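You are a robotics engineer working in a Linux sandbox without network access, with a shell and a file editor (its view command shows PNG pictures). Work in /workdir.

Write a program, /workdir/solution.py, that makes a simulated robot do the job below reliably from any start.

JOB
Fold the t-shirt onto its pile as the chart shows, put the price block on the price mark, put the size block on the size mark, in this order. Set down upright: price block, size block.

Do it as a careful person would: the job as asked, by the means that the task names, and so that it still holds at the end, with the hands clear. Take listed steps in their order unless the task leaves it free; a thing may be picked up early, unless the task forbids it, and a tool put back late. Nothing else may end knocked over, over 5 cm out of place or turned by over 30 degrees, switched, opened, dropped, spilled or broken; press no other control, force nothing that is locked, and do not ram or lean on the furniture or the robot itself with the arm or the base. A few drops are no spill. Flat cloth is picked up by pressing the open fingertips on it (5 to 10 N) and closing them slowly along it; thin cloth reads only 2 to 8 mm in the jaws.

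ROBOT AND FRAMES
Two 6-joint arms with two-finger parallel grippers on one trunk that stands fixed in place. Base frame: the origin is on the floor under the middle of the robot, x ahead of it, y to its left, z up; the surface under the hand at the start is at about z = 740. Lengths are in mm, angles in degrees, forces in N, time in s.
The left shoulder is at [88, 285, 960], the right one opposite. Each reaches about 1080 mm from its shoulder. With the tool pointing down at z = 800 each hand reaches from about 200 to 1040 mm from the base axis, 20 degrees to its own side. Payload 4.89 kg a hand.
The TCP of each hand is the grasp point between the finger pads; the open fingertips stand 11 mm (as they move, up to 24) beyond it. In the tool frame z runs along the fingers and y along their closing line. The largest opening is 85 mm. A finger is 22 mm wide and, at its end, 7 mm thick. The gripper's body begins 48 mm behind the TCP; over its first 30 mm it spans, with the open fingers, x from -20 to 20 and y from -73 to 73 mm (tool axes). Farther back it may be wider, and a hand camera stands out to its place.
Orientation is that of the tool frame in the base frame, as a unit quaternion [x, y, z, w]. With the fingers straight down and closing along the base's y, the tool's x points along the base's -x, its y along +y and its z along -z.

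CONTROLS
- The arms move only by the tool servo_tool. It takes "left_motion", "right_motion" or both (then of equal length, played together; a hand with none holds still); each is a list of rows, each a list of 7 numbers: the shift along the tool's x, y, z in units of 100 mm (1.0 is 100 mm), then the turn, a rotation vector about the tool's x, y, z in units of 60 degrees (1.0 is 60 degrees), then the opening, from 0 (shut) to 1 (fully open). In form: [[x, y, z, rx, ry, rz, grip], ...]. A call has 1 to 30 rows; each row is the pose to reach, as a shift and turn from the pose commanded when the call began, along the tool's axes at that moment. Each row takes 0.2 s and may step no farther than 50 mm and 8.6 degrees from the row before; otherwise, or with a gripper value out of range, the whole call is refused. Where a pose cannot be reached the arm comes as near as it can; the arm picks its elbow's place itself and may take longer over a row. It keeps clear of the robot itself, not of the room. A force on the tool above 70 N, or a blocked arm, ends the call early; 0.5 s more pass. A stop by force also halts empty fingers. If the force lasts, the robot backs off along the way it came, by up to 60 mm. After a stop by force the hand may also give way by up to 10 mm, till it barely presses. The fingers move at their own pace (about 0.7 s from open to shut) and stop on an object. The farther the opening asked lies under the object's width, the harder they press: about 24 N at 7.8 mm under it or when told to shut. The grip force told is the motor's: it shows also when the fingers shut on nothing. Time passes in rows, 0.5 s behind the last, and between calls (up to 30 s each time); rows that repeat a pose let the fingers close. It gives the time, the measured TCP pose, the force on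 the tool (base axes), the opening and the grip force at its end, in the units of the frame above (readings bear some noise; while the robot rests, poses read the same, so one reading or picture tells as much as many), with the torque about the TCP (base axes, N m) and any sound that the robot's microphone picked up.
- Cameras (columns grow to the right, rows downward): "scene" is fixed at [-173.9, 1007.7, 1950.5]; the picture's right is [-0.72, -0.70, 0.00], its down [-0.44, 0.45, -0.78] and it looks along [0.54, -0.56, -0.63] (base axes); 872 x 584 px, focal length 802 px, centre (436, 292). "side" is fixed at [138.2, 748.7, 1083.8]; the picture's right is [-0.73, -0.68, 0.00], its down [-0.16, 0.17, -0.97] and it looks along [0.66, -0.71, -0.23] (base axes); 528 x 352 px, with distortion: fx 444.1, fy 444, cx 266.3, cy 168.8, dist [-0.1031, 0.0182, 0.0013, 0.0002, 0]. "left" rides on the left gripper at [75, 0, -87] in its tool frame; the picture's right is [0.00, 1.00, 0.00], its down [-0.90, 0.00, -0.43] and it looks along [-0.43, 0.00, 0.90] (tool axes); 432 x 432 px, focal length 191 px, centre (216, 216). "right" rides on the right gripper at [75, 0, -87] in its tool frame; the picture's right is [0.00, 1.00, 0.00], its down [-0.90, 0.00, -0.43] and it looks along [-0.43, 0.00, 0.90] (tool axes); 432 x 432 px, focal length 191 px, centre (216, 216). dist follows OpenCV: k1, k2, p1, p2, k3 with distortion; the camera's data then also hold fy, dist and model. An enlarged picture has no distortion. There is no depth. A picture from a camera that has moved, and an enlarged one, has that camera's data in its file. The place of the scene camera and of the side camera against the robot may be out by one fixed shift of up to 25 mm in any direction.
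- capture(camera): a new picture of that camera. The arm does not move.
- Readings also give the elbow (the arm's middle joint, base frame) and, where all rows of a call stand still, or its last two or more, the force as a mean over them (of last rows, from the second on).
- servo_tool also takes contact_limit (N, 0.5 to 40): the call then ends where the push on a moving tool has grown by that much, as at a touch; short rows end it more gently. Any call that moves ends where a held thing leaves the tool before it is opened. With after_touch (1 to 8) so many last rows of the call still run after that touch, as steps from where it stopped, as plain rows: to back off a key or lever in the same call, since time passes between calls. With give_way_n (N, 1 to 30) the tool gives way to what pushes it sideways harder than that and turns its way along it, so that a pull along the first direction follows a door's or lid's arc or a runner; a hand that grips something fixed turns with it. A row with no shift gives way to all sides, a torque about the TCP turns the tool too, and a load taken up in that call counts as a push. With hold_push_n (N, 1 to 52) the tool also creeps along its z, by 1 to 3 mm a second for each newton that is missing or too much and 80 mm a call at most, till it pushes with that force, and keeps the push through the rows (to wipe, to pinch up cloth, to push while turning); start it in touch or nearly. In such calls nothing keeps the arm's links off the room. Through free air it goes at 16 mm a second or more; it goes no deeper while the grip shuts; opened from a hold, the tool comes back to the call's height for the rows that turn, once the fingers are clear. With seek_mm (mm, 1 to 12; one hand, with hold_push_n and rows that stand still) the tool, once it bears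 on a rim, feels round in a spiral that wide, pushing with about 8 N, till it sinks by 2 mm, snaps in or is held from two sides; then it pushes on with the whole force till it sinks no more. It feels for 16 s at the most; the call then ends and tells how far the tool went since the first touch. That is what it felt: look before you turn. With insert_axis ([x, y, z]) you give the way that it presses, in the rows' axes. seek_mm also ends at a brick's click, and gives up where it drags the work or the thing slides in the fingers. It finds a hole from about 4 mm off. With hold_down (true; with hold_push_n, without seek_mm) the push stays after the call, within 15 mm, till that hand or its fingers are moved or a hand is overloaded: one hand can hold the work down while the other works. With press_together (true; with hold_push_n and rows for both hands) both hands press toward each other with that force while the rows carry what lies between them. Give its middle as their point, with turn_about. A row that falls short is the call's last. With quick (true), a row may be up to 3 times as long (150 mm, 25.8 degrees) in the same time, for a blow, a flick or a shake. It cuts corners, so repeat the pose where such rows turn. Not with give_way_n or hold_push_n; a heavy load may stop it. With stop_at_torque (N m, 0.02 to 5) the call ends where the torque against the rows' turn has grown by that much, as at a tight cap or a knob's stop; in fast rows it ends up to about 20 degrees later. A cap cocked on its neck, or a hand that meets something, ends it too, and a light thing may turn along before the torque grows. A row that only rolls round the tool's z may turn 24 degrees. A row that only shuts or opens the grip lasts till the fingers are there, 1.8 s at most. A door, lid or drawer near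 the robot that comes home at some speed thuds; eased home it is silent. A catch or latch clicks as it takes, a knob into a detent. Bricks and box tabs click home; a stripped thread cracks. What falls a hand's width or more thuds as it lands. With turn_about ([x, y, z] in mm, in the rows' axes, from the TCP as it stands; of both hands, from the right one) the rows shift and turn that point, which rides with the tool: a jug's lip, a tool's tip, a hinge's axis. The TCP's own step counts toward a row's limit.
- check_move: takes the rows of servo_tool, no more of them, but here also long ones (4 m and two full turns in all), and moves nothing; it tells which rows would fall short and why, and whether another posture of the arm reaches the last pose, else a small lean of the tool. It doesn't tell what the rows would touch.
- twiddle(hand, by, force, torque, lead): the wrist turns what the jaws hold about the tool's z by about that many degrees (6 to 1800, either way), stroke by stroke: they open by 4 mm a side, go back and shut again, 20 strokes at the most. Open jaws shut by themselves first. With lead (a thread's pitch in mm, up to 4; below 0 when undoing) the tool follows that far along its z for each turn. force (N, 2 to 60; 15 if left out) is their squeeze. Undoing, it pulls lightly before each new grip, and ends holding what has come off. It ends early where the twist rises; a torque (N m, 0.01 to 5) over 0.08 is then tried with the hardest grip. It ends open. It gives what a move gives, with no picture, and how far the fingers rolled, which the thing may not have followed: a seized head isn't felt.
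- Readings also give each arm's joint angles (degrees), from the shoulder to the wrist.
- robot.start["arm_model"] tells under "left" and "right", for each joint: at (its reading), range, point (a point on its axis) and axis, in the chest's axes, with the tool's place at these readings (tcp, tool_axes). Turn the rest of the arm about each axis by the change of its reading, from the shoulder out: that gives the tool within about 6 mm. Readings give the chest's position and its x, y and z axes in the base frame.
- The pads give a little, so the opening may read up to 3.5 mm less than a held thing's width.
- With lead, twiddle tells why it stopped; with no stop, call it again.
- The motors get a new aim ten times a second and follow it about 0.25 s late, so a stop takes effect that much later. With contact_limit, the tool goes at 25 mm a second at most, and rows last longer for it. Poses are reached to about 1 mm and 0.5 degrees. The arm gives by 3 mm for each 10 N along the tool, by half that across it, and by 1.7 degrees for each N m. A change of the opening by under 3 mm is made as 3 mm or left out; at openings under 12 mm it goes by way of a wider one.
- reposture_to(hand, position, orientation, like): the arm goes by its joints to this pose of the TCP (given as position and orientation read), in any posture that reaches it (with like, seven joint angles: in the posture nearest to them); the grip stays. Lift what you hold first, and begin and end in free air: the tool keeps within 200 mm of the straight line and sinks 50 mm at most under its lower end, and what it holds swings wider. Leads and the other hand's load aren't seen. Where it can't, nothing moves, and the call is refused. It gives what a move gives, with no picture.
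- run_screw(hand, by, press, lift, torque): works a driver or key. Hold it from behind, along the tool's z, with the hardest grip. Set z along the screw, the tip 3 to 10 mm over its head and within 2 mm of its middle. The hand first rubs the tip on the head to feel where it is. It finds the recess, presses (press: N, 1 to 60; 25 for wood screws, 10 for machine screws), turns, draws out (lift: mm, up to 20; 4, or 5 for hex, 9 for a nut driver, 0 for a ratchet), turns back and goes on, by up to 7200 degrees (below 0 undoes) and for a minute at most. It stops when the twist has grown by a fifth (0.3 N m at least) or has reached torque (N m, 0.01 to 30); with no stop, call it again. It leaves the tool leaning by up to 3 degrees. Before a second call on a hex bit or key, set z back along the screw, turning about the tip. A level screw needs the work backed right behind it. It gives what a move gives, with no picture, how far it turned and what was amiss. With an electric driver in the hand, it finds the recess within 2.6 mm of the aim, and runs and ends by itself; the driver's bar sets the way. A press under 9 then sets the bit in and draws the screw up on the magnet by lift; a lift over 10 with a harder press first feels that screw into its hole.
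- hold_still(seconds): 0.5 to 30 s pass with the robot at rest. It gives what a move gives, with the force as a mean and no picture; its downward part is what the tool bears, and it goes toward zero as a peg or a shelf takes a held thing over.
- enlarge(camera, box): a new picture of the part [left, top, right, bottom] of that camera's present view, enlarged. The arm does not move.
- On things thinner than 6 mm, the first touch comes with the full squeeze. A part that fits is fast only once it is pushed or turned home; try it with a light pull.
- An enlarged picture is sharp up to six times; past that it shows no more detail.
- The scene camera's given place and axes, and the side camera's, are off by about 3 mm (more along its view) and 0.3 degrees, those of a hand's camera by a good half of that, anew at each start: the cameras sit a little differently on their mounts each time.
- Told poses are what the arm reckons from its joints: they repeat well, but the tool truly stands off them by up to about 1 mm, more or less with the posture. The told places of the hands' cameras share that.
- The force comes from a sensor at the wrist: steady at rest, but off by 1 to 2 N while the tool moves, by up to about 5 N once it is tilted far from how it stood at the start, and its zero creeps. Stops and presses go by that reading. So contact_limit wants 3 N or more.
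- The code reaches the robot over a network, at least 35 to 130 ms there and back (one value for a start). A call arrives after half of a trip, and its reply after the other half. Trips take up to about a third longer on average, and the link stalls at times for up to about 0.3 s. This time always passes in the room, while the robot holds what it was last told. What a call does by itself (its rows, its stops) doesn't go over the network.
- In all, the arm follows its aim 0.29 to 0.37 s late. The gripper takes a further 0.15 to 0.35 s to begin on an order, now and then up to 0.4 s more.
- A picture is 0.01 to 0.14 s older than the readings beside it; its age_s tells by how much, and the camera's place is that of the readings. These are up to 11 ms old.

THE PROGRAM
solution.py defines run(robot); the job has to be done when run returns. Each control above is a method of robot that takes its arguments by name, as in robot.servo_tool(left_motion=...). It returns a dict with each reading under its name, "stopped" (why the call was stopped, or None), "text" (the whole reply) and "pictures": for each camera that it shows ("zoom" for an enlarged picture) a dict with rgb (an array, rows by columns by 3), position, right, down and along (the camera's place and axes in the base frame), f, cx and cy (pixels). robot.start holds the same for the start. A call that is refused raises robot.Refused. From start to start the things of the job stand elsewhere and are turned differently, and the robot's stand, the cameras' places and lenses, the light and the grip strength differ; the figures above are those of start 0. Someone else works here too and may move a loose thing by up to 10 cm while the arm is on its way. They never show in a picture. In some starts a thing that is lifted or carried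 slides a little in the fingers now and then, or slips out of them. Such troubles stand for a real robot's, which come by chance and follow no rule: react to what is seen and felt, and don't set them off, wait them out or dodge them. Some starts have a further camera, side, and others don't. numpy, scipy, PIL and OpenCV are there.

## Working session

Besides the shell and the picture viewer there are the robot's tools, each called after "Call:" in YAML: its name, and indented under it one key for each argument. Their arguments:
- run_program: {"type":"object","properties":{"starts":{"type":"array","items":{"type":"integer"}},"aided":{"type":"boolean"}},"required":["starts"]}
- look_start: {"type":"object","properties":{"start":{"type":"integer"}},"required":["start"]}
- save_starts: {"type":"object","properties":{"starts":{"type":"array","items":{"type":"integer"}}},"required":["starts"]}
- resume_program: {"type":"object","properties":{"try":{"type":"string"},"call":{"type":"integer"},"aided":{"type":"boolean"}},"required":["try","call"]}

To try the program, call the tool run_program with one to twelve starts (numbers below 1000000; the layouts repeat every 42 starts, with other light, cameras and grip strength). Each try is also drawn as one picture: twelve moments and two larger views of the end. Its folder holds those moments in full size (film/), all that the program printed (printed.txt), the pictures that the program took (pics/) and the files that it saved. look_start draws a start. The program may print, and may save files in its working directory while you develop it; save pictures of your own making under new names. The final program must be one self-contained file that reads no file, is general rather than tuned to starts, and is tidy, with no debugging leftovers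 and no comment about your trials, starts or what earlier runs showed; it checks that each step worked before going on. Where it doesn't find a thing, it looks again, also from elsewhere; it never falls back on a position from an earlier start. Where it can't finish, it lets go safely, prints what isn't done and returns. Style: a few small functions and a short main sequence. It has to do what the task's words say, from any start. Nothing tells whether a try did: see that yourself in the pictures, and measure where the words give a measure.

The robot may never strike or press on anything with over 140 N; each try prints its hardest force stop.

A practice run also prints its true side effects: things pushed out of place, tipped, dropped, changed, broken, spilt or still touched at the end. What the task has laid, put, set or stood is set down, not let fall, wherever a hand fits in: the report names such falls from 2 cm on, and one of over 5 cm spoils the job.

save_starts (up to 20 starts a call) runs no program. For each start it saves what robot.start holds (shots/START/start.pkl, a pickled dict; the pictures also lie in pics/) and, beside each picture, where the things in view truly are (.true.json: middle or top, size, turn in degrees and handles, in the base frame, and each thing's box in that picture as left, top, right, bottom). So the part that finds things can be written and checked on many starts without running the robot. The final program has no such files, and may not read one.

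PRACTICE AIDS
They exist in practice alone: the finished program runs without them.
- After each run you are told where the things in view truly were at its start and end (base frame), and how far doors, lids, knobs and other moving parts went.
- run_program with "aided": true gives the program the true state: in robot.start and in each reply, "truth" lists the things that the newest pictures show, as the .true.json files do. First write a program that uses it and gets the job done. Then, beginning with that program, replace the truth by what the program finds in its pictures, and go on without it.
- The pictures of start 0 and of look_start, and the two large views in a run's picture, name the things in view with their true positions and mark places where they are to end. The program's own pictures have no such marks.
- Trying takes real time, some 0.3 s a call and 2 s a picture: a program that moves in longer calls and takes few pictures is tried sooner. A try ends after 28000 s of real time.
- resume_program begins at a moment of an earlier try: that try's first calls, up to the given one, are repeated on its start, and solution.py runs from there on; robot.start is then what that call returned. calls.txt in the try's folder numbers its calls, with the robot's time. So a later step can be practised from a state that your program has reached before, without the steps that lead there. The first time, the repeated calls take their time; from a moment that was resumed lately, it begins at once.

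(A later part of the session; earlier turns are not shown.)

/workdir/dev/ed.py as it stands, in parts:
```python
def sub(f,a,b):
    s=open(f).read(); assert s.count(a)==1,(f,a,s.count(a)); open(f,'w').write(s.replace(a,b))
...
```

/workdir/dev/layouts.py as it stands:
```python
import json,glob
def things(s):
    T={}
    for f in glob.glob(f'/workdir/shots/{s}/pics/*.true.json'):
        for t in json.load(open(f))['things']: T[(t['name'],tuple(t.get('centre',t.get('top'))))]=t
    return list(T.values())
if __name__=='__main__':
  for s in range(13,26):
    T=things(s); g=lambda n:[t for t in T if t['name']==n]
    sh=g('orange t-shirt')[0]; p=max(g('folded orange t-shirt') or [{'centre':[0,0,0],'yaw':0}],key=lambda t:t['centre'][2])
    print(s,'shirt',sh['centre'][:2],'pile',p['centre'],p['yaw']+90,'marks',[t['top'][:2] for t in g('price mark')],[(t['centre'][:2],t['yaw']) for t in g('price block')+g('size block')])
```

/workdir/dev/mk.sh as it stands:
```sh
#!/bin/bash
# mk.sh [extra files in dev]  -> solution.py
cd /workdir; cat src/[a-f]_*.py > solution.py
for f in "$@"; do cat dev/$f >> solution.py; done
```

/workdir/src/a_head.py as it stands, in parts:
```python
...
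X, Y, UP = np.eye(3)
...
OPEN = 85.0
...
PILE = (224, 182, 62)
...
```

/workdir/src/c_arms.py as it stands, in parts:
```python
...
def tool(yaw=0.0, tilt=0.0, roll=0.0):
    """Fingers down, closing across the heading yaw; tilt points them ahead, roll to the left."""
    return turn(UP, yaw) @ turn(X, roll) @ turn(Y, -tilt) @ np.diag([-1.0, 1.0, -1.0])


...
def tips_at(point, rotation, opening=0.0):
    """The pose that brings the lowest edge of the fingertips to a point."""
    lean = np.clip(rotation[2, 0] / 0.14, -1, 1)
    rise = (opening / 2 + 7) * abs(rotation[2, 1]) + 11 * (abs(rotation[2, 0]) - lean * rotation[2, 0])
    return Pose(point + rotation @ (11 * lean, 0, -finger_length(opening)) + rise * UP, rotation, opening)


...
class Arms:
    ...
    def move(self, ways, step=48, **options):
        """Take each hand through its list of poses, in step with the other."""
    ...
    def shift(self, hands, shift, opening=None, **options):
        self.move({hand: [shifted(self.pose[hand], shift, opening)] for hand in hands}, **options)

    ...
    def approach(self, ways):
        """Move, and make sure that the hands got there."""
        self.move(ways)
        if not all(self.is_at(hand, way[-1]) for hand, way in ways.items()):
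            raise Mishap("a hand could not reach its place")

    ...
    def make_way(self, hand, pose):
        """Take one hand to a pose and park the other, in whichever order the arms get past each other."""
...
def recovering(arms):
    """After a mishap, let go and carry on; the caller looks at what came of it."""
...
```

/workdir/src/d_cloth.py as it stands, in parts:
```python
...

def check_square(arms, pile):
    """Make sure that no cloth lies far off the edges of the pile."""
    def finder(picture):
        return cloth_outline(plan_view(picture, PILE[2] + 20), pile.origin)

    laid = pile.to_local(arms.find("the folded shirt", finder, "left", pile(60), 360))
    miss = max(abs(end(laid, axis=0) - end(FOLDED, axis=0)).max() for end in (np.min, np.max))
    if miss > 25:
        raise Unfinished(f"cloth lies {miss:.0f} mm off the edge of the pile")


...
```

```bash
cd /workdir; cat src/b_vision.py src/e_blocks.py; cat dev/hooks.py; cat dev/fake2.py; cat dev/ed.py
```

```text
# ---------------------------------------------------------------- reading pictures

def plan_view(picture, z=0.0):
    """The picture laid onto the level plane at height z, balanced so that the table is white."""
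    rgb = cv2.GaussianBlur(picture["rgb"].astype(np.float32), (0, 0), 0.7) + 2
    lens = [[picture["f"], 0, picture["cx"] - 0.5], [0, picture["f"], picture["cy"] - 0.5], [0, 0, 1]]
    axes = np.array([picture["right"], picture["down"], picture["along"]])
    corner = np.array([*PLAN_CORNER, TABLE + z]) - picture["position"]
    plan = cv2.warpPerspective(rgb, lens @ axes @ np.column_stack([Y, X, corner]), PLAN_SIZE[::-1],
                               flags=cv2.INTER_LINEAR | cv2.WARP_INVERSE_MAP)
    sample = plan[::6, ::6].reshape(-1, 3)
    pale = sample[(np.ptp(sample, axis=1) < 0.3 * sample.mean(axis=1)) & (sample.min(axis=1) > 50)]
    return plan / (np.median(pale, axis=0) if len(pale) > 50 else 160)


def coloured(plan, colour, strength=0.27):
    red, green, blue = np.moveaxis(plan, 2, 0)
    if colour == "orange":
        return (red - blue > strength * (red + blue)) & (green < 0.82 * red) & (red > 0.12)
    if colour == "yellow":
        return (green - blue > strength * (green + blue)) & (green > 0.88 * red) & (green > 0.15)
    return (blue - red > strength * (blue + red)) & (blue > 1.1 * green) & (blue > 0.2)


def morph(mask, operation, size):
    disc = cv2.getStructuringElement(cv2.MORPH_ELLIPSE, (size, size))
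    return cv2.morphologyEx(mask.astype(np.uint8), operation, disc).astype(bool)


def bulk(mask):
    """The mask without its thin lines."""
    return morph(morph(mask, cv2.MORPH_CLOSE, 9), cv2.MORPH_OPEN, 15)


def patches(mask, least_area):
    """The outlines, in base x and y, of the mask's larger patches."""
    found = cv2.findContours(mask.astype(np.uint8), cv2.RETR_EXTERNAL, cv2.CHAIN_APPROX_NONE)[0]
    return [c[:, 0, ::-1] + PLAN_CORNER.astype(float) for c in found if cv2.contourArea(c) > least_area]


def filled(outline):
    corners = np.round(outline - PLAN_CORNER)[:, ::-1].astype(np.int32)
    return cv2.fillPoly(np.zeros(PLAN_SIZE, np.uint8), [corners], 1).astype(bool)


def middle(outline):
    return np.argwhere(filled(outline)).mean(axis=0) + PLAN_CORNER


def sample(image, points):
    return ndimage.map_coordinates(image, (points - PLAN_CORNER).T, order=1, mode="nearest")


def cloth_mask(plan):
    """Where orange cloth lies, its print included."""
    return ndimage.binary_fill_holes(morph(coloured(plan, "orange"), cv2.MORPH_CLOSE, 21))


def cloth_outline(plan, near):
    """The outline of the orange patch nearest to a point, or None."""
    outlines = patches(morph(coloured(plan, "orange"), cv2.MORPH_OPEN, 7), 15000)
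    return min(outlines, key=lambda o: np.linalg.norm(middle(o) - near[:2]), default=None)


def fit_shape(inside, shape, guesses):
    """The frame that lays the shape's points onto the rim of a mask, and the share of them that lie on it."""
    distance = ndimage.distance_transform_edt(~inside) - ndimage.distance_transform_edt(inside)

    def misses(shift, frame):
        return sample(distance, frame.moved(*shift).to_base(shape))

    fits = []
    for frame in guesses:
        for scale in (20, 3):
            frame = frame.moved(*optimize.least_squares(misses, np.zeros(3), args=(frame,), loss="cauchy",
                                                        f_scale=scale, x_scale=(4, 4, 1)).x)
        fits.append((frame, np.mean(abs(misses((0, 0, 0), frame)) < 10)))
    return max(fits, key=lambda fit: fit[1], default=(None, 0))


def table_edge(picture):
    """The x of the table's near edge: the colour step that runs right across the picture."""
    plan = plan_view(picture)[:260, ::5]
    usable = ndimage.binary_erosion((plan.min(axis=2) > 0.1) & ~coloured(plan, "orange"), np.ones((27, 1)))
    step = np.linalg.norm(ndimage.gaussian_filter1d(np.log(plan + 0.05), 3, axis=0, order=1), axis=2)
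    return PLAN_CORNER[0] + int(np.argmax(np.percentile(step * usable, 85, axis=1)))


def find_shirt(picture, guess):
    """The frame at the middle of the hem, and the cloth's outline; None unless the right half lies flat."""
    outline = cloth_outline(plan_view(picture, 3), guess(220))
    if outline is None:
        return None
    yaws = guess.yaw + np.array([0, -20, 20, -40, 40])
    guesses = [Frame(middle(outline), yaw).moved(-230) for yaw in yaws]
    frame, share = fit_shape(filled(outline), SHIRT[SHIRT[:, 1] < 60], guesses)
    return (frame, outline) if share > 0.7 else None


def find_band(picture, guess, z):
    """Cloth with folded sides: the frame at the middle of its near end, its length and its width; or None."""
    outline = cloth_outline(plan_view(picture, z), guess(110))
    if outline is None:
        return None
    frame = guess
    for _ in range(3):
        along, left = frame.to_local(outline).T
        across = left - (left.min() + left.max()) / 2
        flank = (along > along.min() + 25) & (along < along.max() - 45)
        sides = [np.polyfit(along[flank & half], left[flank & half], 1) for half in (across > 0, across < 0)]
        start = np.median(along[(along < along.min() + 25) & (abs(across) < 70)])
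        axis = np.mean(sides, axis=0)
        frame = frame.moved(start, np.polyval(axis, start), np.degrees(np.arctan(axis[0])))
    length = along.max() - start
    return frame, length, np.polyval(sides[0] - sides[1], length / 2)


def find_collar(picture, guess, width):
    """The frame at the collar end of a band, of which only that end and the left side need show; or None.

    A band that has drifted aside has also turned that way.
    """
    outlines = patches(morph(coloured(plan_view(picture, 4), "orange"), cv2.MORPH_OPEN, 7), 3000)
    along, left = guess.to_local(np.vstack([np.zeros((0, 2)), *outlines])).T
    end = max(along[abs(left) < 70], default=np.inf)
    side = left[(abs(left - width / 2) < 40) & (abs(along - end + 70) < 40)]
    if abs(end) > 70 or len(side) < 40:
        return None
    aside = np.median(side) + 1 - width / 2
    return guess.moved(end - 70, aside, aside / 8).moved(70)


def find_pile(picture):
    """The frame at the pile's centre, heading for its collars, or None."""
    mask = cloth_mask(plan_view(picture, PILE[2] - 16))
    cores = patches(ndimage.distance_transform_edt(mask) > 60, 2000)
    frame, share = fit_shape(mask, FOLDED, [Frame(middle(core), yaw) for core in cores for yaw in (0, -25, 25)])
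    return frame if share > 0.65 else None


def find_mark(picture, name):
    """The frame at the centre of a mark, of which a part may be hidden; or None."""
    mask = coloured(plan_view(picture), COLOUR[name], 0.15)
    mask &= ~morph(bulk(mask), cv2.MORPH_DILATE, 7)
    border = np.pad(np.zeros(np.subtract(MARK, 10), np.float32), 5, constant_values=1)
    score = cv2.GaussianBlur(cv2.filter2D(mask.astype(np.float32), -1, border / border.sum()), (0, 0), 1.5)
    best = np.unravel_index(np.argmax(score), score.shape)
    return Frame(best + PLAN_CORNER) if score[best] > 0.2 else None


def find_block(picture, name, mark):
    """The block's frame, heading along its long side, or None.

    Its footprint is what its silhouettes at table height and at the height of its top have in common.
    """
    plan, camera = plan_view(picture), np.array(picture["position"])
    on_table = filled(mark(0)[:2] + rectangle(600, 680) + (230, 0))
    mask = coloured(plan, COLOUR[name], 0.2) & on_table & ~cloth_mask(plan)
    outer, inner = (filled(mark.to_base(rectangle(*np.add(MARK, grown)))) for grown in (8, -18))
    fits = [(13, None)]
    for kept in (~outer | inner | bulk(mask), ~outer | inner):
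        for outline in patches(morph(mask & kept, cv2.MORPH_CLOSE, 17), 500):
            low = cv2.convexHull(outline.astype(np.float32))
            high = low + (camera[:2] - low) * BLOCK[2] / (camera[2] - TABLE)
            area, shared = cv2.intersectConvexConvex(low, high.astype(np.float32))
            if area > 700:
                centre, size, yaw = cv2.minAreaRect(shared)
                misfit = max(abs(max(size) - BLOCK[0]), abs(min(size) - BLOCK[1]))
                fits.append((misfit, Frame(centre, yaw if size[0] > size[1] else yaw + 90)))
    return min(fits, key=lambda fit: fit[0])[1]


def stands_at(picture, name, place):
    """Whether the block's top shows where it would if the block stood at that place."""
    top = morph(coloured(plan_view(picture, BLOCK[2]), COLOUR[name], 0.2), cv2.MORPH_CLOSE, 17)
    return top[filled(place.to_base(rectangle(BLOCK[0] - 6, BLOCK[1] - 6)))].mean() > 0.8


# ---------------------------------------------------------------- handling blocks

def hand_points(pose):
    """Points on the outside of the fingers, the gripper's body and its camera."""
    half, tip = pose.opening / 2, finger_length(pose.opening)
    levels = [(11, half + 7, tip), (11, half + 14, tip - 20), (16, half + 26, -25), (20, half + 32, -48)]
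    points = [(x * dx, y * dy, z) for dx, dy, z in levels for x in (-1, 0, 1) for y in (-1, 1)]
    points += [(x, y, -48) for x in (-20, 20) for y in (-25, 0, 25)]
    points += [(x, y, -65) for x in (55, 100) for y in (-22, 22)]
    return pose.position + np.array(points) @ pose.rotation.T


def block_points(block, z=0.0):
    return np.array([block(*point, z) for point in rectangle(*BLOCK[:2], step=13)])


def clearance(points, obstacles):
    """The least distance from the points to the obstacles, which are given as (frame, size)."""
    gaps = [np.column_stack([abs(frame.to_local(points)) - np.divide(size[:2], 2), points[:, 2] - TABLE - size[2]])
            for frame, size in obstacles]
    return min((np.linalg.norm(gap.clip(0), axis=1) + gap.max(axis=1).clip(None, 0)).min() for gap in gaps)


def grasp(block, grip, z=0.0, gap=-OPEN):
    """The pose round a block, with a gap at each pad. grip: the tool's turn against the block, and its tilt."""
    width = BLOCK[0] if grip[0] % 180 else BLOCK[1]
    rotation = tool(block.yaw + grip[0], grip[1])
    position = block(0, 0, z + 14) - rotation[:, 2] * finger_length(width)
    return Pose(position, rotation, np.clip(width + 2 * gap, 0, OPEN))


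def plan_grasp(block, mark, pile, obstacles):
    """The grip, and the place as near the mark's centre as there is room for."""
    def lack(points, room):
        return 4 * max(0, room - clearance(points, obstacles))

    def pick_cost(grip):
        pose = grasp(block, grip, gap=11)
        reach = np.linalg.norm((pose.position - 242 * pose.rotation[:, 2])[:2] - ARM_BASE["left"])
        yaw = abs(wrapped(block.yaw + grip[0]))
        return lack(hand_points(pose), 10) + 4 * max(0, reach - 880) + 4 * max(0, yaw - 140) + yaw / 30 + grip[1] / 4

    def place_cost(place):
        points = block_points(place)
        beyond = max(0, (abs(mark.to_local(points)) - np.divide(MARK, 2)).max())
        askew = abs(wrapped(2 * place.yaw - 180)) / 20
        return lack(points, 0) + apart(place, mark) + beyond / 2 + askew

    def hand_cost(grip, place):
        yaw = place.yaw + grip[0]
        return (lack(hand_points(grasp(place, grip, gap=5)), 4) + 4 * max(0, abs(yaw) - 115)
                + abs(yaw - wrapped(block.yaw + grip[0])) / 60)

    grips = {(across, tilt): pick_cost((across, tilt)) for across in (0, 90, 180, 270) for tilt in (10, 20, 30)}
    places = [Frame(mark(ahead, left), yaw) for yaw in (0, 90, pile.yaw, pile.yaw + 90)
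              for ahead in range(-28, 9, 2) for left in range(-24, 25, 3)]
    options = [(grip, Frame(place.origin, wrapped(place.yaw + flip + grip[0]) - grip[0]))
               for place in sorted(places, key=place_cost)[:100] for flip in (0, 180)
               for grip in grips if grips[grip] < min(grips.values()) + 25]
    return min(options, key=lambda option: grips[option[0]] + place_cost(option[1]) + hand_cost(*option))


def plan_route(block, place, grip, obstacles, mark):
    """Poses that carry the block to just over its place: low, round the pile and back from the table's edge."""
    def room(frame, z):
        return clearance(np.vstack([block_points(frame, z), hand_points(grasp(frame, grip, z, 0))]), obstacles)

    def height(frame):
        near_ends = [room(end, low) - 1 + apart(frame, end) / 20 for end in (start, place)]
        if room(frame, low) > min(8, *near_ends):
            return low
        return BLOCK[2] + 10 if room(frame, BLOCK[2] + 10) > 7 else PILE[2] + 50

    def route(stops):
        frames = [a.toward(b, t) for a, b in zip(stops, stops[1:])
                  for t in np.linspace(0, 1, 2 + int(apart(a, b) / 15))]
        return list(zip(frames, ndimage.maximum_filter1d([height(frame) for frame in frames], 3)))

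    def risk(steps):
        return sum(z ** 2 + 5 * max(0, mark.origin[0] - 20 - frame.origin[0]) ** 2 for frame, z in steps)

    start, low = Frame(block.origin, wrapped(block.yaw + grip[0]) - grip[0]), CARRY_HEIGHT
    square = 90 * round(place.yaw / 90)
    detours = [[Frame((mark.origin[0] - back, y), square) for y in (block.origin[1] + aside, place.origin[1] + last)]
               for back in (0, 15, 30, 42) for aside in (0, 50) for last in (0, 30)]
    steps = min((route([start, *detour, place]) for detour in [[]] + detours), key=risk)
    return [grasp(frame, grip, z) for frame, z in [(start, low), *steps, (place, low)]]


def pick_up(arms, name, mark, block, grip):
    """Take the block in the left hand, after a last look from just above it; gives where it stood."""
    arms.approach({"left": [grasp(block, grip, 130, OPEN), grasp(block, grip, 90, OPEN)]})
    seen = find_block(arms.picture("left"), name, mark) or block
    if apart(seen, block) > 10 or abs(wrapped(2 * (seen.yaw - block.yaw))) > 24:
        raise Mishap("the block is no longer where it was")
    block = Frame(seen.origin, block.yaw + wrapped(2 * (seen.yaw - block.yaw)) / 2)
    arms.approach({"left": [grasp(block, grip, z, 11) for z in (90, 60, 35)]})
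    arms.move({"left": [grasp(block, grip, 0, 11)]}, step=5, contact_limit=6)
    if arms.reading["stopped"]:
        raise Mishap("the fingers came down on something")
    arms.shift(["left"], 0, opening=0)
    if arms.grip_width("left") < 20:
        raise Mishap("the fingers closed beside the block")
    return block


def put_down(arms, route):
    """Carry the block along the route, lower it till it stands, and draw the hand up."""
    arms.move({"left": route}, step=30)
    arms.shift(["left"], -(CARRY_HEIGHT + 2) * UP, step=2, contact_limit=12)
    arms.shift(["left"], 0, opening=arms.grip_width("left") + 11)
    arms.shift(["left"], 120 * UP)


def set_block(arms, name, marks, pile, places):
    """See to it that a block stands on its mark. places holds where each block was last set down."""
    def finder(picture):
        block, place = find_block(picture, name, marks[name]), places.get(name)
        if place and (stands_at(picture, name, place) or block and apart(block, place) < 10):
            return place, []
        others = [find_block(picture, other, marks[other]) or places.get(other) for other in marks if other != name]
        return None if block is None else (block, [(other, BLOCK) for other in others if other])

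    near = places.get(name, marks["price"].moved(140, 100)).origin
    for _ in range(TRIES):
        block, others = arms.find(f"the {name} block", finder, "left", near, 300)
        if block is places.get(name):
            return
        obstacles = [(pile, (*PILE[:2], PILE[2] + 40))] + others
        grip, places[name] = plan_grasp(block, marks[name], pile, obstacles)
        near = block.origin
        with recovering(arms):
            block = pick_up(arms, name, marks[name], block, grip)
            near = places[name].origin
            put_down(arms, plan_route(block, places[name], grip, obstacles, marks[name]))
    raise Unfinished(f"the {name} block would not stay on its mark")




# ================= development hooks
import time as _time, sys as _sys
np.set_printoptions(precision=1,suppress=True,linewidth=200)
_log=open('log.txt','w'); _N=[0]; _A=[None]; _T0=_time.time()
def log(*a): print(*a,file=_log,flush=True)
def _who():
    f=_sys._getframe(2); n=[]
    while f and len(n)<3:
        if f.f_code.co_name[0] not in '_<' and f.f_code.co_name not in('move','play','shift','call'): n.append(f.f_code.co_name)
        f=f.f_back
    return '<'.join(n[:2])
def _fmt(v):
    if isinstance(v,Frame): return f'F({v.origin[0]:.0f},{v.origin[1]:.0f},{v.yaw:.1f})'
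    if isinstance(v,(tuple,list)): return '('+' '.join(_fmt(x) for x in v)+')'
    if isinstance(v,np.ndarray): return str(v) if v.size<8 else '..'
    if isinstance(v,dict): return '{}'
    if isinstance(v,float): return f'{v:.1f}'
    return str(v)
class _Robot:
    def __init__(s,r): s.r=r; s.start=r.start; s.Refused=r.Refused; s.truth=None
    def __getattr__(s,k):
        def call(**kw):
            r=getattr(s.r,k)(**kw); _N[0]+=1
            if r.get('truth'):
                s.truth=r['truth']
                for t in s.truth:
                    if t['name']=='orange t-shirt' and (k=='capture' or kw.get('camera')=='side'): log('   truth',t['top_z'],np.array(t['own_corners']).astype(int).tolist(),t['neck'])
            if k!='servo_tool': log(f'[{_N[0]}] {k} {kw.get("camera","")}')
            return r
        return call
_play=Arms.play
def _play2(s,paths,options):
    try: _play(s,paths,options)
    finally:
        r=s.reading
        log(f"[{_N[0]}] {_who()} t={r['clock']:.0f}",*[f"| {h[0]} {np.array(r[h+'_position']).round().astype(int)} e{np.array(r[h+'_position'])-p[-1].position} F{np.array(r[h+'_contact_force'])} w{r[h+'_grip_width']} f{r[h+'_finger_force']}" for h,p in paths.items()],r['stopped'] or '')
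Arms.play=_play2
def _logged(n):
    f=globals()[n]
    def g(*a,**k):
        r=f(*a,**k); log('  >',n,_fmt(r)); return r
    globals()[n]=g
for _n in 'find_shirt find_band find_pile find_mark find_block table_edge stands_at find_collar plan_grasp'.split(): _logged(_n)
def _zoom(arms,hand,k=125,row=168): arms.robot.enlarge(camera=hand,box=[216-k,row-k,216+k,row+k])
def _after(n,fn):
    f=globals()[n]
    def g(arms,*a,**k):
        r=f(arms,*a,**k); fn(arms,r); return r
    globals()[n]=g
def _peek(arms,h,P,yaw,dist=320,tilt=42):
    R=tool(yaw,tilt); ax=turn(R[:,1],8)@R@np.array([-.43,0,.9])
    arms.move({h:[Pose(np.array(P)-dist*ax-R@np.array([75,0,-87.]),R,OPEN)]}); _zoom(arms,h,85,185)
def _pileview(arms,pile):
    log('  pile fold end',_fmt(pile.moved(-112)))
    _peek(arms,'left',pile(0,0,70),pile.yaw-70); _scan(arms,'left',pile,'pile',z0=62)
_after('see_fold',lambda arms,r:(_zoom(arms,'right',140,155),log('  reach',[round(v) for s in(1,-1) for v in side_reach(*r,s).values()])))
def _sb(arms,r):
    if r[1]>300 and abs(r[0].yaw+90)<8: _zoom(arms,'right',125)
    if r[1]<300 and _sys._getframe(2).f_code.co_name!='fold_hem': _zoom(arms,'right',80)
_after('see_band',_sb)
_cs=check_square
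def check_square(arms,pile):
    try: _cs(arms,pile)
    finally: _pileview(arms,pile)
_run=run
def run(robot):
    try: _run(_Robot(robot))
    finally: log('wall',round(_time.time()-_T0))
import pickle as _pk
def _scan(arms,hand,fr,name,half=(135,115),z0=0):
    "three close pictures for a stereo height map"
    pics=[]; C=fr(0,0,z0+15); H=300 if half[0]<150 else 330
    for dx,dy in((0,-75),(-70,0),(0,75)):
        R=tool(0,0); cam=C+[dx-60,dy,H+60]; arms.make_way(hand,Pose(cam-R@[75,0,-87.],R,OPEN))
        d=np.array([fr(a*half[0],s*half[1],z0+15) for a in(-1,1) for s in(-1,1)])-cam
        zz=d@(R@[-.43,0,.9]); px=np.column_stack([216+191*(d@R[:,1])/zz,216+191*(d@(R@[-.9,0,-.43]))/zz]).clip(0,432)
        pics.append(arms.robot.enlarge(camera=hand,box=[int(v) for v in(*px.min(0),*px.max(0))])['pictures']['zoom'])
    _pk.dump(dict(pics=pics,origin=fr.origin,yaw=fr.yaw,half=half,z0=z0),open(f'scan_{_N[0]:03d}_{name}.pkl','wb'))
_START={(866, -223): 0, (849, -193): 1, (867, -300): 2, (835, -262): 3, (897, -301): 4, (856, -284): 5, (840, -281): 6, (850, -287): 7, (850, -299): 8, (848, -278): 9, (841, -305): 10, (892, -188): 11, (840, -269): 12, (846, -416): 13, (819, -201): 14, (889, -279): 15, (899, -292): 16, (850, -286): 17, (849, -340): 18, (900, -289): 19, (844, -319): 20, (867, -327): 21, (850, -316): 22, (845, -290): 23, (846, -288): 24, (837, -364): 25}
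def _shirt(truth): return [t for t in truth if t['name']=='orange t-shirt'][0]
def _no(robot):
    c=_shirt(robot.start['truth'])['centre']; return _START.get((round(c[0]),round(c[1])))
def _band(arms,guess,length,z):
    r=see_band(arms,guess,length,z); t=_shirt(arms.robot.truth)
    log('  BAND',_fmt(r),'top',t['top_z']-740,'corners',np.column_stack([r[0].to_local(t['own_corners']),np.array(t['own_corners'])[:,2]-740]).round().astype(int).tolist(),'neck',r[0].to_local(t['neck']).round()); return r
import json as _json, os as _os
def _shot(arms,P,size=190,cams=('scene','side')):
    for c in cams:
        if c not in _CAM:
            try: _CAM[c]=arms.robot.capture(camera=c)['pictures'][c]
            except Exception: _CAM[c]=None
        p=_CAM[c]
        if p is None: continue
        d=np.array(P)-p['position']; z=d@p['along']; u=p['cx']+p['f']*(d@p['right'])/z; v=p['cy']+p['f']*(d@p['down'])/z; k=p['f']*size/z
        H,W=p['rgb'].shape[:2]
        arms.robot.enlarge(camera=c,box=[int(max(0,u-k)),int(max(0,v-k)),int(min(W,u+k)),int(min(H,v+k))])
_CAM={}; _RUN=''
def _mid(arms): return (arms.pose['left'].position+arms.pose['right'].position)/2
import sys,glob; sys.path.insert(0,'/workdir/dev')
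from fake import Fake
from layouts import things
import fake
src=''.join(open(f).read() for f in sorted(glob.glob('/workdir/src/[a-f]_*.py')))
EXTRA={13:((848,90,792),-112)}
def trial(n,blocks_only=False):
    g={}; exec(src,g); np=g['np']; Frame=g['Frame']; T=things(n); get=lambda k:[t for t in T if t['name']==k]
    sh=get('orange t-shirt')[0]; c=np.array(sh['own_corners']); hem=(c[0]+c[1])/2; u=np.array(sh['neck'])-hem
    P=get('folded orange t-shirt')
    p=max(P,key=lambda t:t['centre'][2]) if P else dict(centre=EXTRA.get(n,((830,100,0),0))[0],yaw=EXTRA.get(n,(0,-90))[1])
    st=dict(shirt=Frame(hem,np.degrees(np.arctan2(u[1],u[0]))),crease={1:260.,-1:260.},length=446)
    mk=(get('price mark') or [None])[0]; mk=np.array(mk['top']) if mk else np.array(get('size mark')[0]['top'])+[0,95,0]
    marks={'price':Frame(mk),'size':Frame(mk-[0,95,0])}
    B={k:Frame(get(k+' block')[0]['centre'],get(k+' block')[0]['yaw']) if get(k+' block') else Frame(mk+[150,170,0]) for k in marks}
    g['table_edge']=lambda p:mk[0]-62; g['find_pile']=lambda pic,*a:Frame(p['centre'],p['yaw']+90); g['find_mark']=lambda pic,k:marks[k]
    g['find_shirt']=lambda *a:(st['shirt'],st['shirt'].to_base(g['SHIRT'])); g['side_reach']=lambda s,o,side:dict(left=st['crease'][side],right=st['crease'][side]); g['plan_view']=lambda *a:0; g['cloth_outline']=lambda *a:0; g['stands_at']=lambda p,k,pl:B[k] is pl
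    g['find_band']=lambda *a:(st['shirt'],st['length'],183); g['find_collar']=lambda *a:None; g['find_block']=lambda pic,k,m,*a:B[k]
    def wrap(name,fn):
        f=g[name]
        def w(*a,**k):
            r=f(*a,**k); fn(a,r); return r
        g[name]=w
    wrap('slide',lambda a,r:st.update(shirt=a[1][-1])); wrap('turn_side_over',lambda a,r:st['crease'].update({a[3]:91.}))
    wrap('turn_hem_over',lambda a,r:st.update(shirt=a[1].moved(48),length=228))
    f=Fake(n); out=[]; f.edge=mk[0]-60
    def placed(a,r):
        k=min(B,key=lambda k:np.linalg.norm(B[k].origin-a[0].origin)); B[k]=a[1]; out.append(f'{k} across {a[2]} off {(a[1].origin-marks[k].origin)[:2].round()} yaw {a[1].yaw} z {[round(p.position[2]-r[0].position[2]+6) for p in r].count(44)}x44 max {max(round(p.position[2]-r[0].position[2]+6) for p in r)} n {len(r)} minx {min(p.position[0] for p in r)-f.edge:.0f}')
    wrap("plan_route",placed); g["check_square"]=lambda *a:None
    g['Arms'].grip_width=lambda s,h:40.
    servo=f.servo_tool
    def sv(**k):
        m=len(f.notes); r=servo(**k); fr=sys._getframe(1); names=[]
        while fr: names.append(fr.f_code.co_name); fr=fr.f_back
        if len(f.notes)>m: f.notes[-1]='<'.join([x for x in names if x not in('play','move','shift','w')][:2])+' '+f.notes[-1].split(' q ')[0]
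        return r
    f.servo_tool=sv
    if blocks_only: g['fold_shirt']=lambda a,e,p:p
    g['run'](f)
    print('start',n,'time',round(f.t),'calls',f.n,'pile',p['centre'][:2],p['yaw']+90,'edge',mk[0]-60,'|',' | '.join(out)); 
    for x in f.notes:
        if 'short {}' not in x or int(x.split('clear (')[1].split(',')[0])<int(__import__('os').environ.get('LIM',37)): print('    ',x)
for a in sys.argv[1:]:
    if a!='-b': trial(int(a),'-b' in sys.argv)
def sub(f,a,b):
    s=open(f).read(); assert s.count(a)==1,(f,a,s.count(a)); open(f,'w').write(s.replace(a,b))
def cut(f,a,b,new):
    s=open(f).read(); i=s.index(a); j=s.index(b,i) if b else len(s); open(f,'w').write(s[:i]+new+s[j:])
A,B,C,D,E,F=[f'/workdir/src/{n}.py' for n in 'a_head b_vision c_arms d_cloth e_blocks f_main'.split()]
```

```bash
cd /workdir/dev; python3 - <<'E'
from ed import *
sub(D,'''def check_square(arms, pile):''','''def pat_down(arms, pile):
    """Pat both shoulders flat with the open fingertips."""
    for left in (35, -35):
        high, low, bottom = (tips_at(pile(72, left, PILE[2] + z), tool(pile.yaw, 20), OPEN) for z in (88, 48, -2))
        with recovering(arms):
            arms.make_way("left", high)
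            arms.approach({"left": [low]})
            arms.move({"left": [bottom]}, step=5, contact_limit=6)
            arms.shift(["left"], 70 * UP)


def check_square(arms, pile):''')
sub(D,'''    check_square(arms, pile)
    return pile''','''    pat_down(arms, pile)
    check_square(arms, pile)
    return pile''')
E
for i in 0 1 2 3; do (LIM=32 python3 fake2.py $(seq $i 4 25) > /tmp/fk$i.txt 2>&1 &) ; done; sleep 240; cat /tmp/fk?.txt | cut -c1-200 | grep -v '^start' | head -40; cat /tmp/fk?.txt | grep -c '^start'; nproc
```

```text
26
2
```

```bash
cd /workdir; cat /tmp/fk?.txt | cut -c1-110 | sort -k2 -n | head -30; grep -n "pat_down" src/d_cloth.py; dev/mk.sh hooks.py; python3 -c "import ast;ast.parse(open('/workdir/solution.py').read())" && echo ok; ls runs | tail -3
```

```text
start 0 time 194 calls 116 pile [790.0, 176.0] 11.0 edge 587.0 | price across (270, 10) off [0. 0.] yaw -270.0
start 1 time 194 calls 116 pile [847.0, 211.0] 4.0 edge 587.0 | price across (270, 10) off [0. 0.] yaw -270.0 
start 2 time 187 calls 115 pile [878.0, 70.0] 1.0 edge 587.0 | price across (90, 10) off [0. 0.] yaw -90.0 z 0
start 3 time 193 calls 115 pile [827.0, 129.0] 4.0 edge 587.0 | price across (180, 10) off [0. 0.] yaw -270.0 
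start 4 time 195 calls 116 pile [880.0, 131.0] 4.0 edge 637.0 | price across (0, 10) off [0. 0.] yaw 90.0 z 0x
start 5 time 194 calls 116 pile [806.0, 144.0] -19.0 edge 587.0 | price across (270, 10) off [0. 0.] yaw -289.
start 6 time 193 calls 116 pile [860.0, 139.0] 10.0 edge 587.0 | price across (180, 10) off [0. 0.] yaw -90.0 
start 7 time 197 calls 116 pile [854.0, 158.0] -9.0 edge 587.0 | price across (0, 10) off [0. 0.] yaw -90.0 z 
start 8 time 193 calls 116 pile [801.0, 129.0] 26.0 edge 587.0 | price across (0, 10) off [0. 0.] yaw -64.0 z 
start 9 time 191 calls 116 pile [892.0, 118.0] 7.0 edge 587.0 | price across (0, 10) off [0. 0.] yaw -90.0 z 0
start 10 time 193 calls 116 pile [761.0, 161.0] -3.0 edge 587.0 | price across (270, 10) off [-12.   0.] yaw -
start 11 time 198 calls 115 pile [807.0, 197.0] 7.0 edge 637.0 | price across (270, 10) off [0. 0.] yaw -353.0
start 12 time 195 calls 116 pile [795.0, 112.0] 6.0 edge 587.0 | price across (90, 10) off [0. 0.] yaw -90.0 z
start 13 time 199 calls 116 pile (848, 90) -22 edge 587.0 | price across (180, 30) off [0. 0.] yaw -270.0 z 9x
start 14 time 198 calls 116 pile [773.0, 166.0] -6.0 edge 587.0 | price across (270, 10) off [0. 0.] yaw -270.
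start 15 time 196 calls 116 pile [837.0, 165.0] 15.0 edge 637.0 | price across (270, 10) off [-4.  0.] yaw -27
start 16 time 201 calls 117 pile (830, 100) 0 edge 637.0 | price across (90, 10) off [0. 0.] yaw -90.0 z 8x44 
start 17 time 196 calls 116 pile [766.0, 144.0] 22.0 edge 587.0 | price across (270, 10) off [-4. 18.] yaw -33
start 18 time 198 calls 117 pile [768.0, 84.0] 1.0 edge 587.0 | price across (90, 10) off [-6.  0.] yaw -90.0 
start 19 time 199 calls 116 pile [805.0, 109.0] 0.0 edge 637.0 | price across (90, 10) off [-18.   0.] yaw -90
start 20 time 198 calls 116 pile [811.0, 144.0] 2.0 edge 587.0 | price across (0, 20) off [-6.  0.] yaw -90.0 
start 21 time 198 calls 117 pile [763.0, 127.0] -14.0 edge 587.0 | price across (90, 10) off [0. 0.] yaw -104.
start 22 time 195 calls 116 pile [802.0, 150.0] 12.0 edge 587.0 | price across (90, 10) off [0. 0.] yaw -90.0 
start 23 time 192 calls 116 pile [833.0, 136.0] 15.0 edge 587.0 | price across (180, 10) off [0. 0.] yaw -270.
start 24 time 195 calls 116 pile [852.0, 165.0] 5.0 edge 587.0 | price across (90, 10) off [0. 0.] yaw -90.0 z
start 25 time 188 calls 115 pile [796.0, 1.0] 3.0 edge 587.0 | price across (90, 10) off [0. 0.] yaw -90.0 z 0
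235:def pat_down(arms, pile):
264:    pat_down(arms, pile)
ok
052_start402
052_start403
053_start391
```

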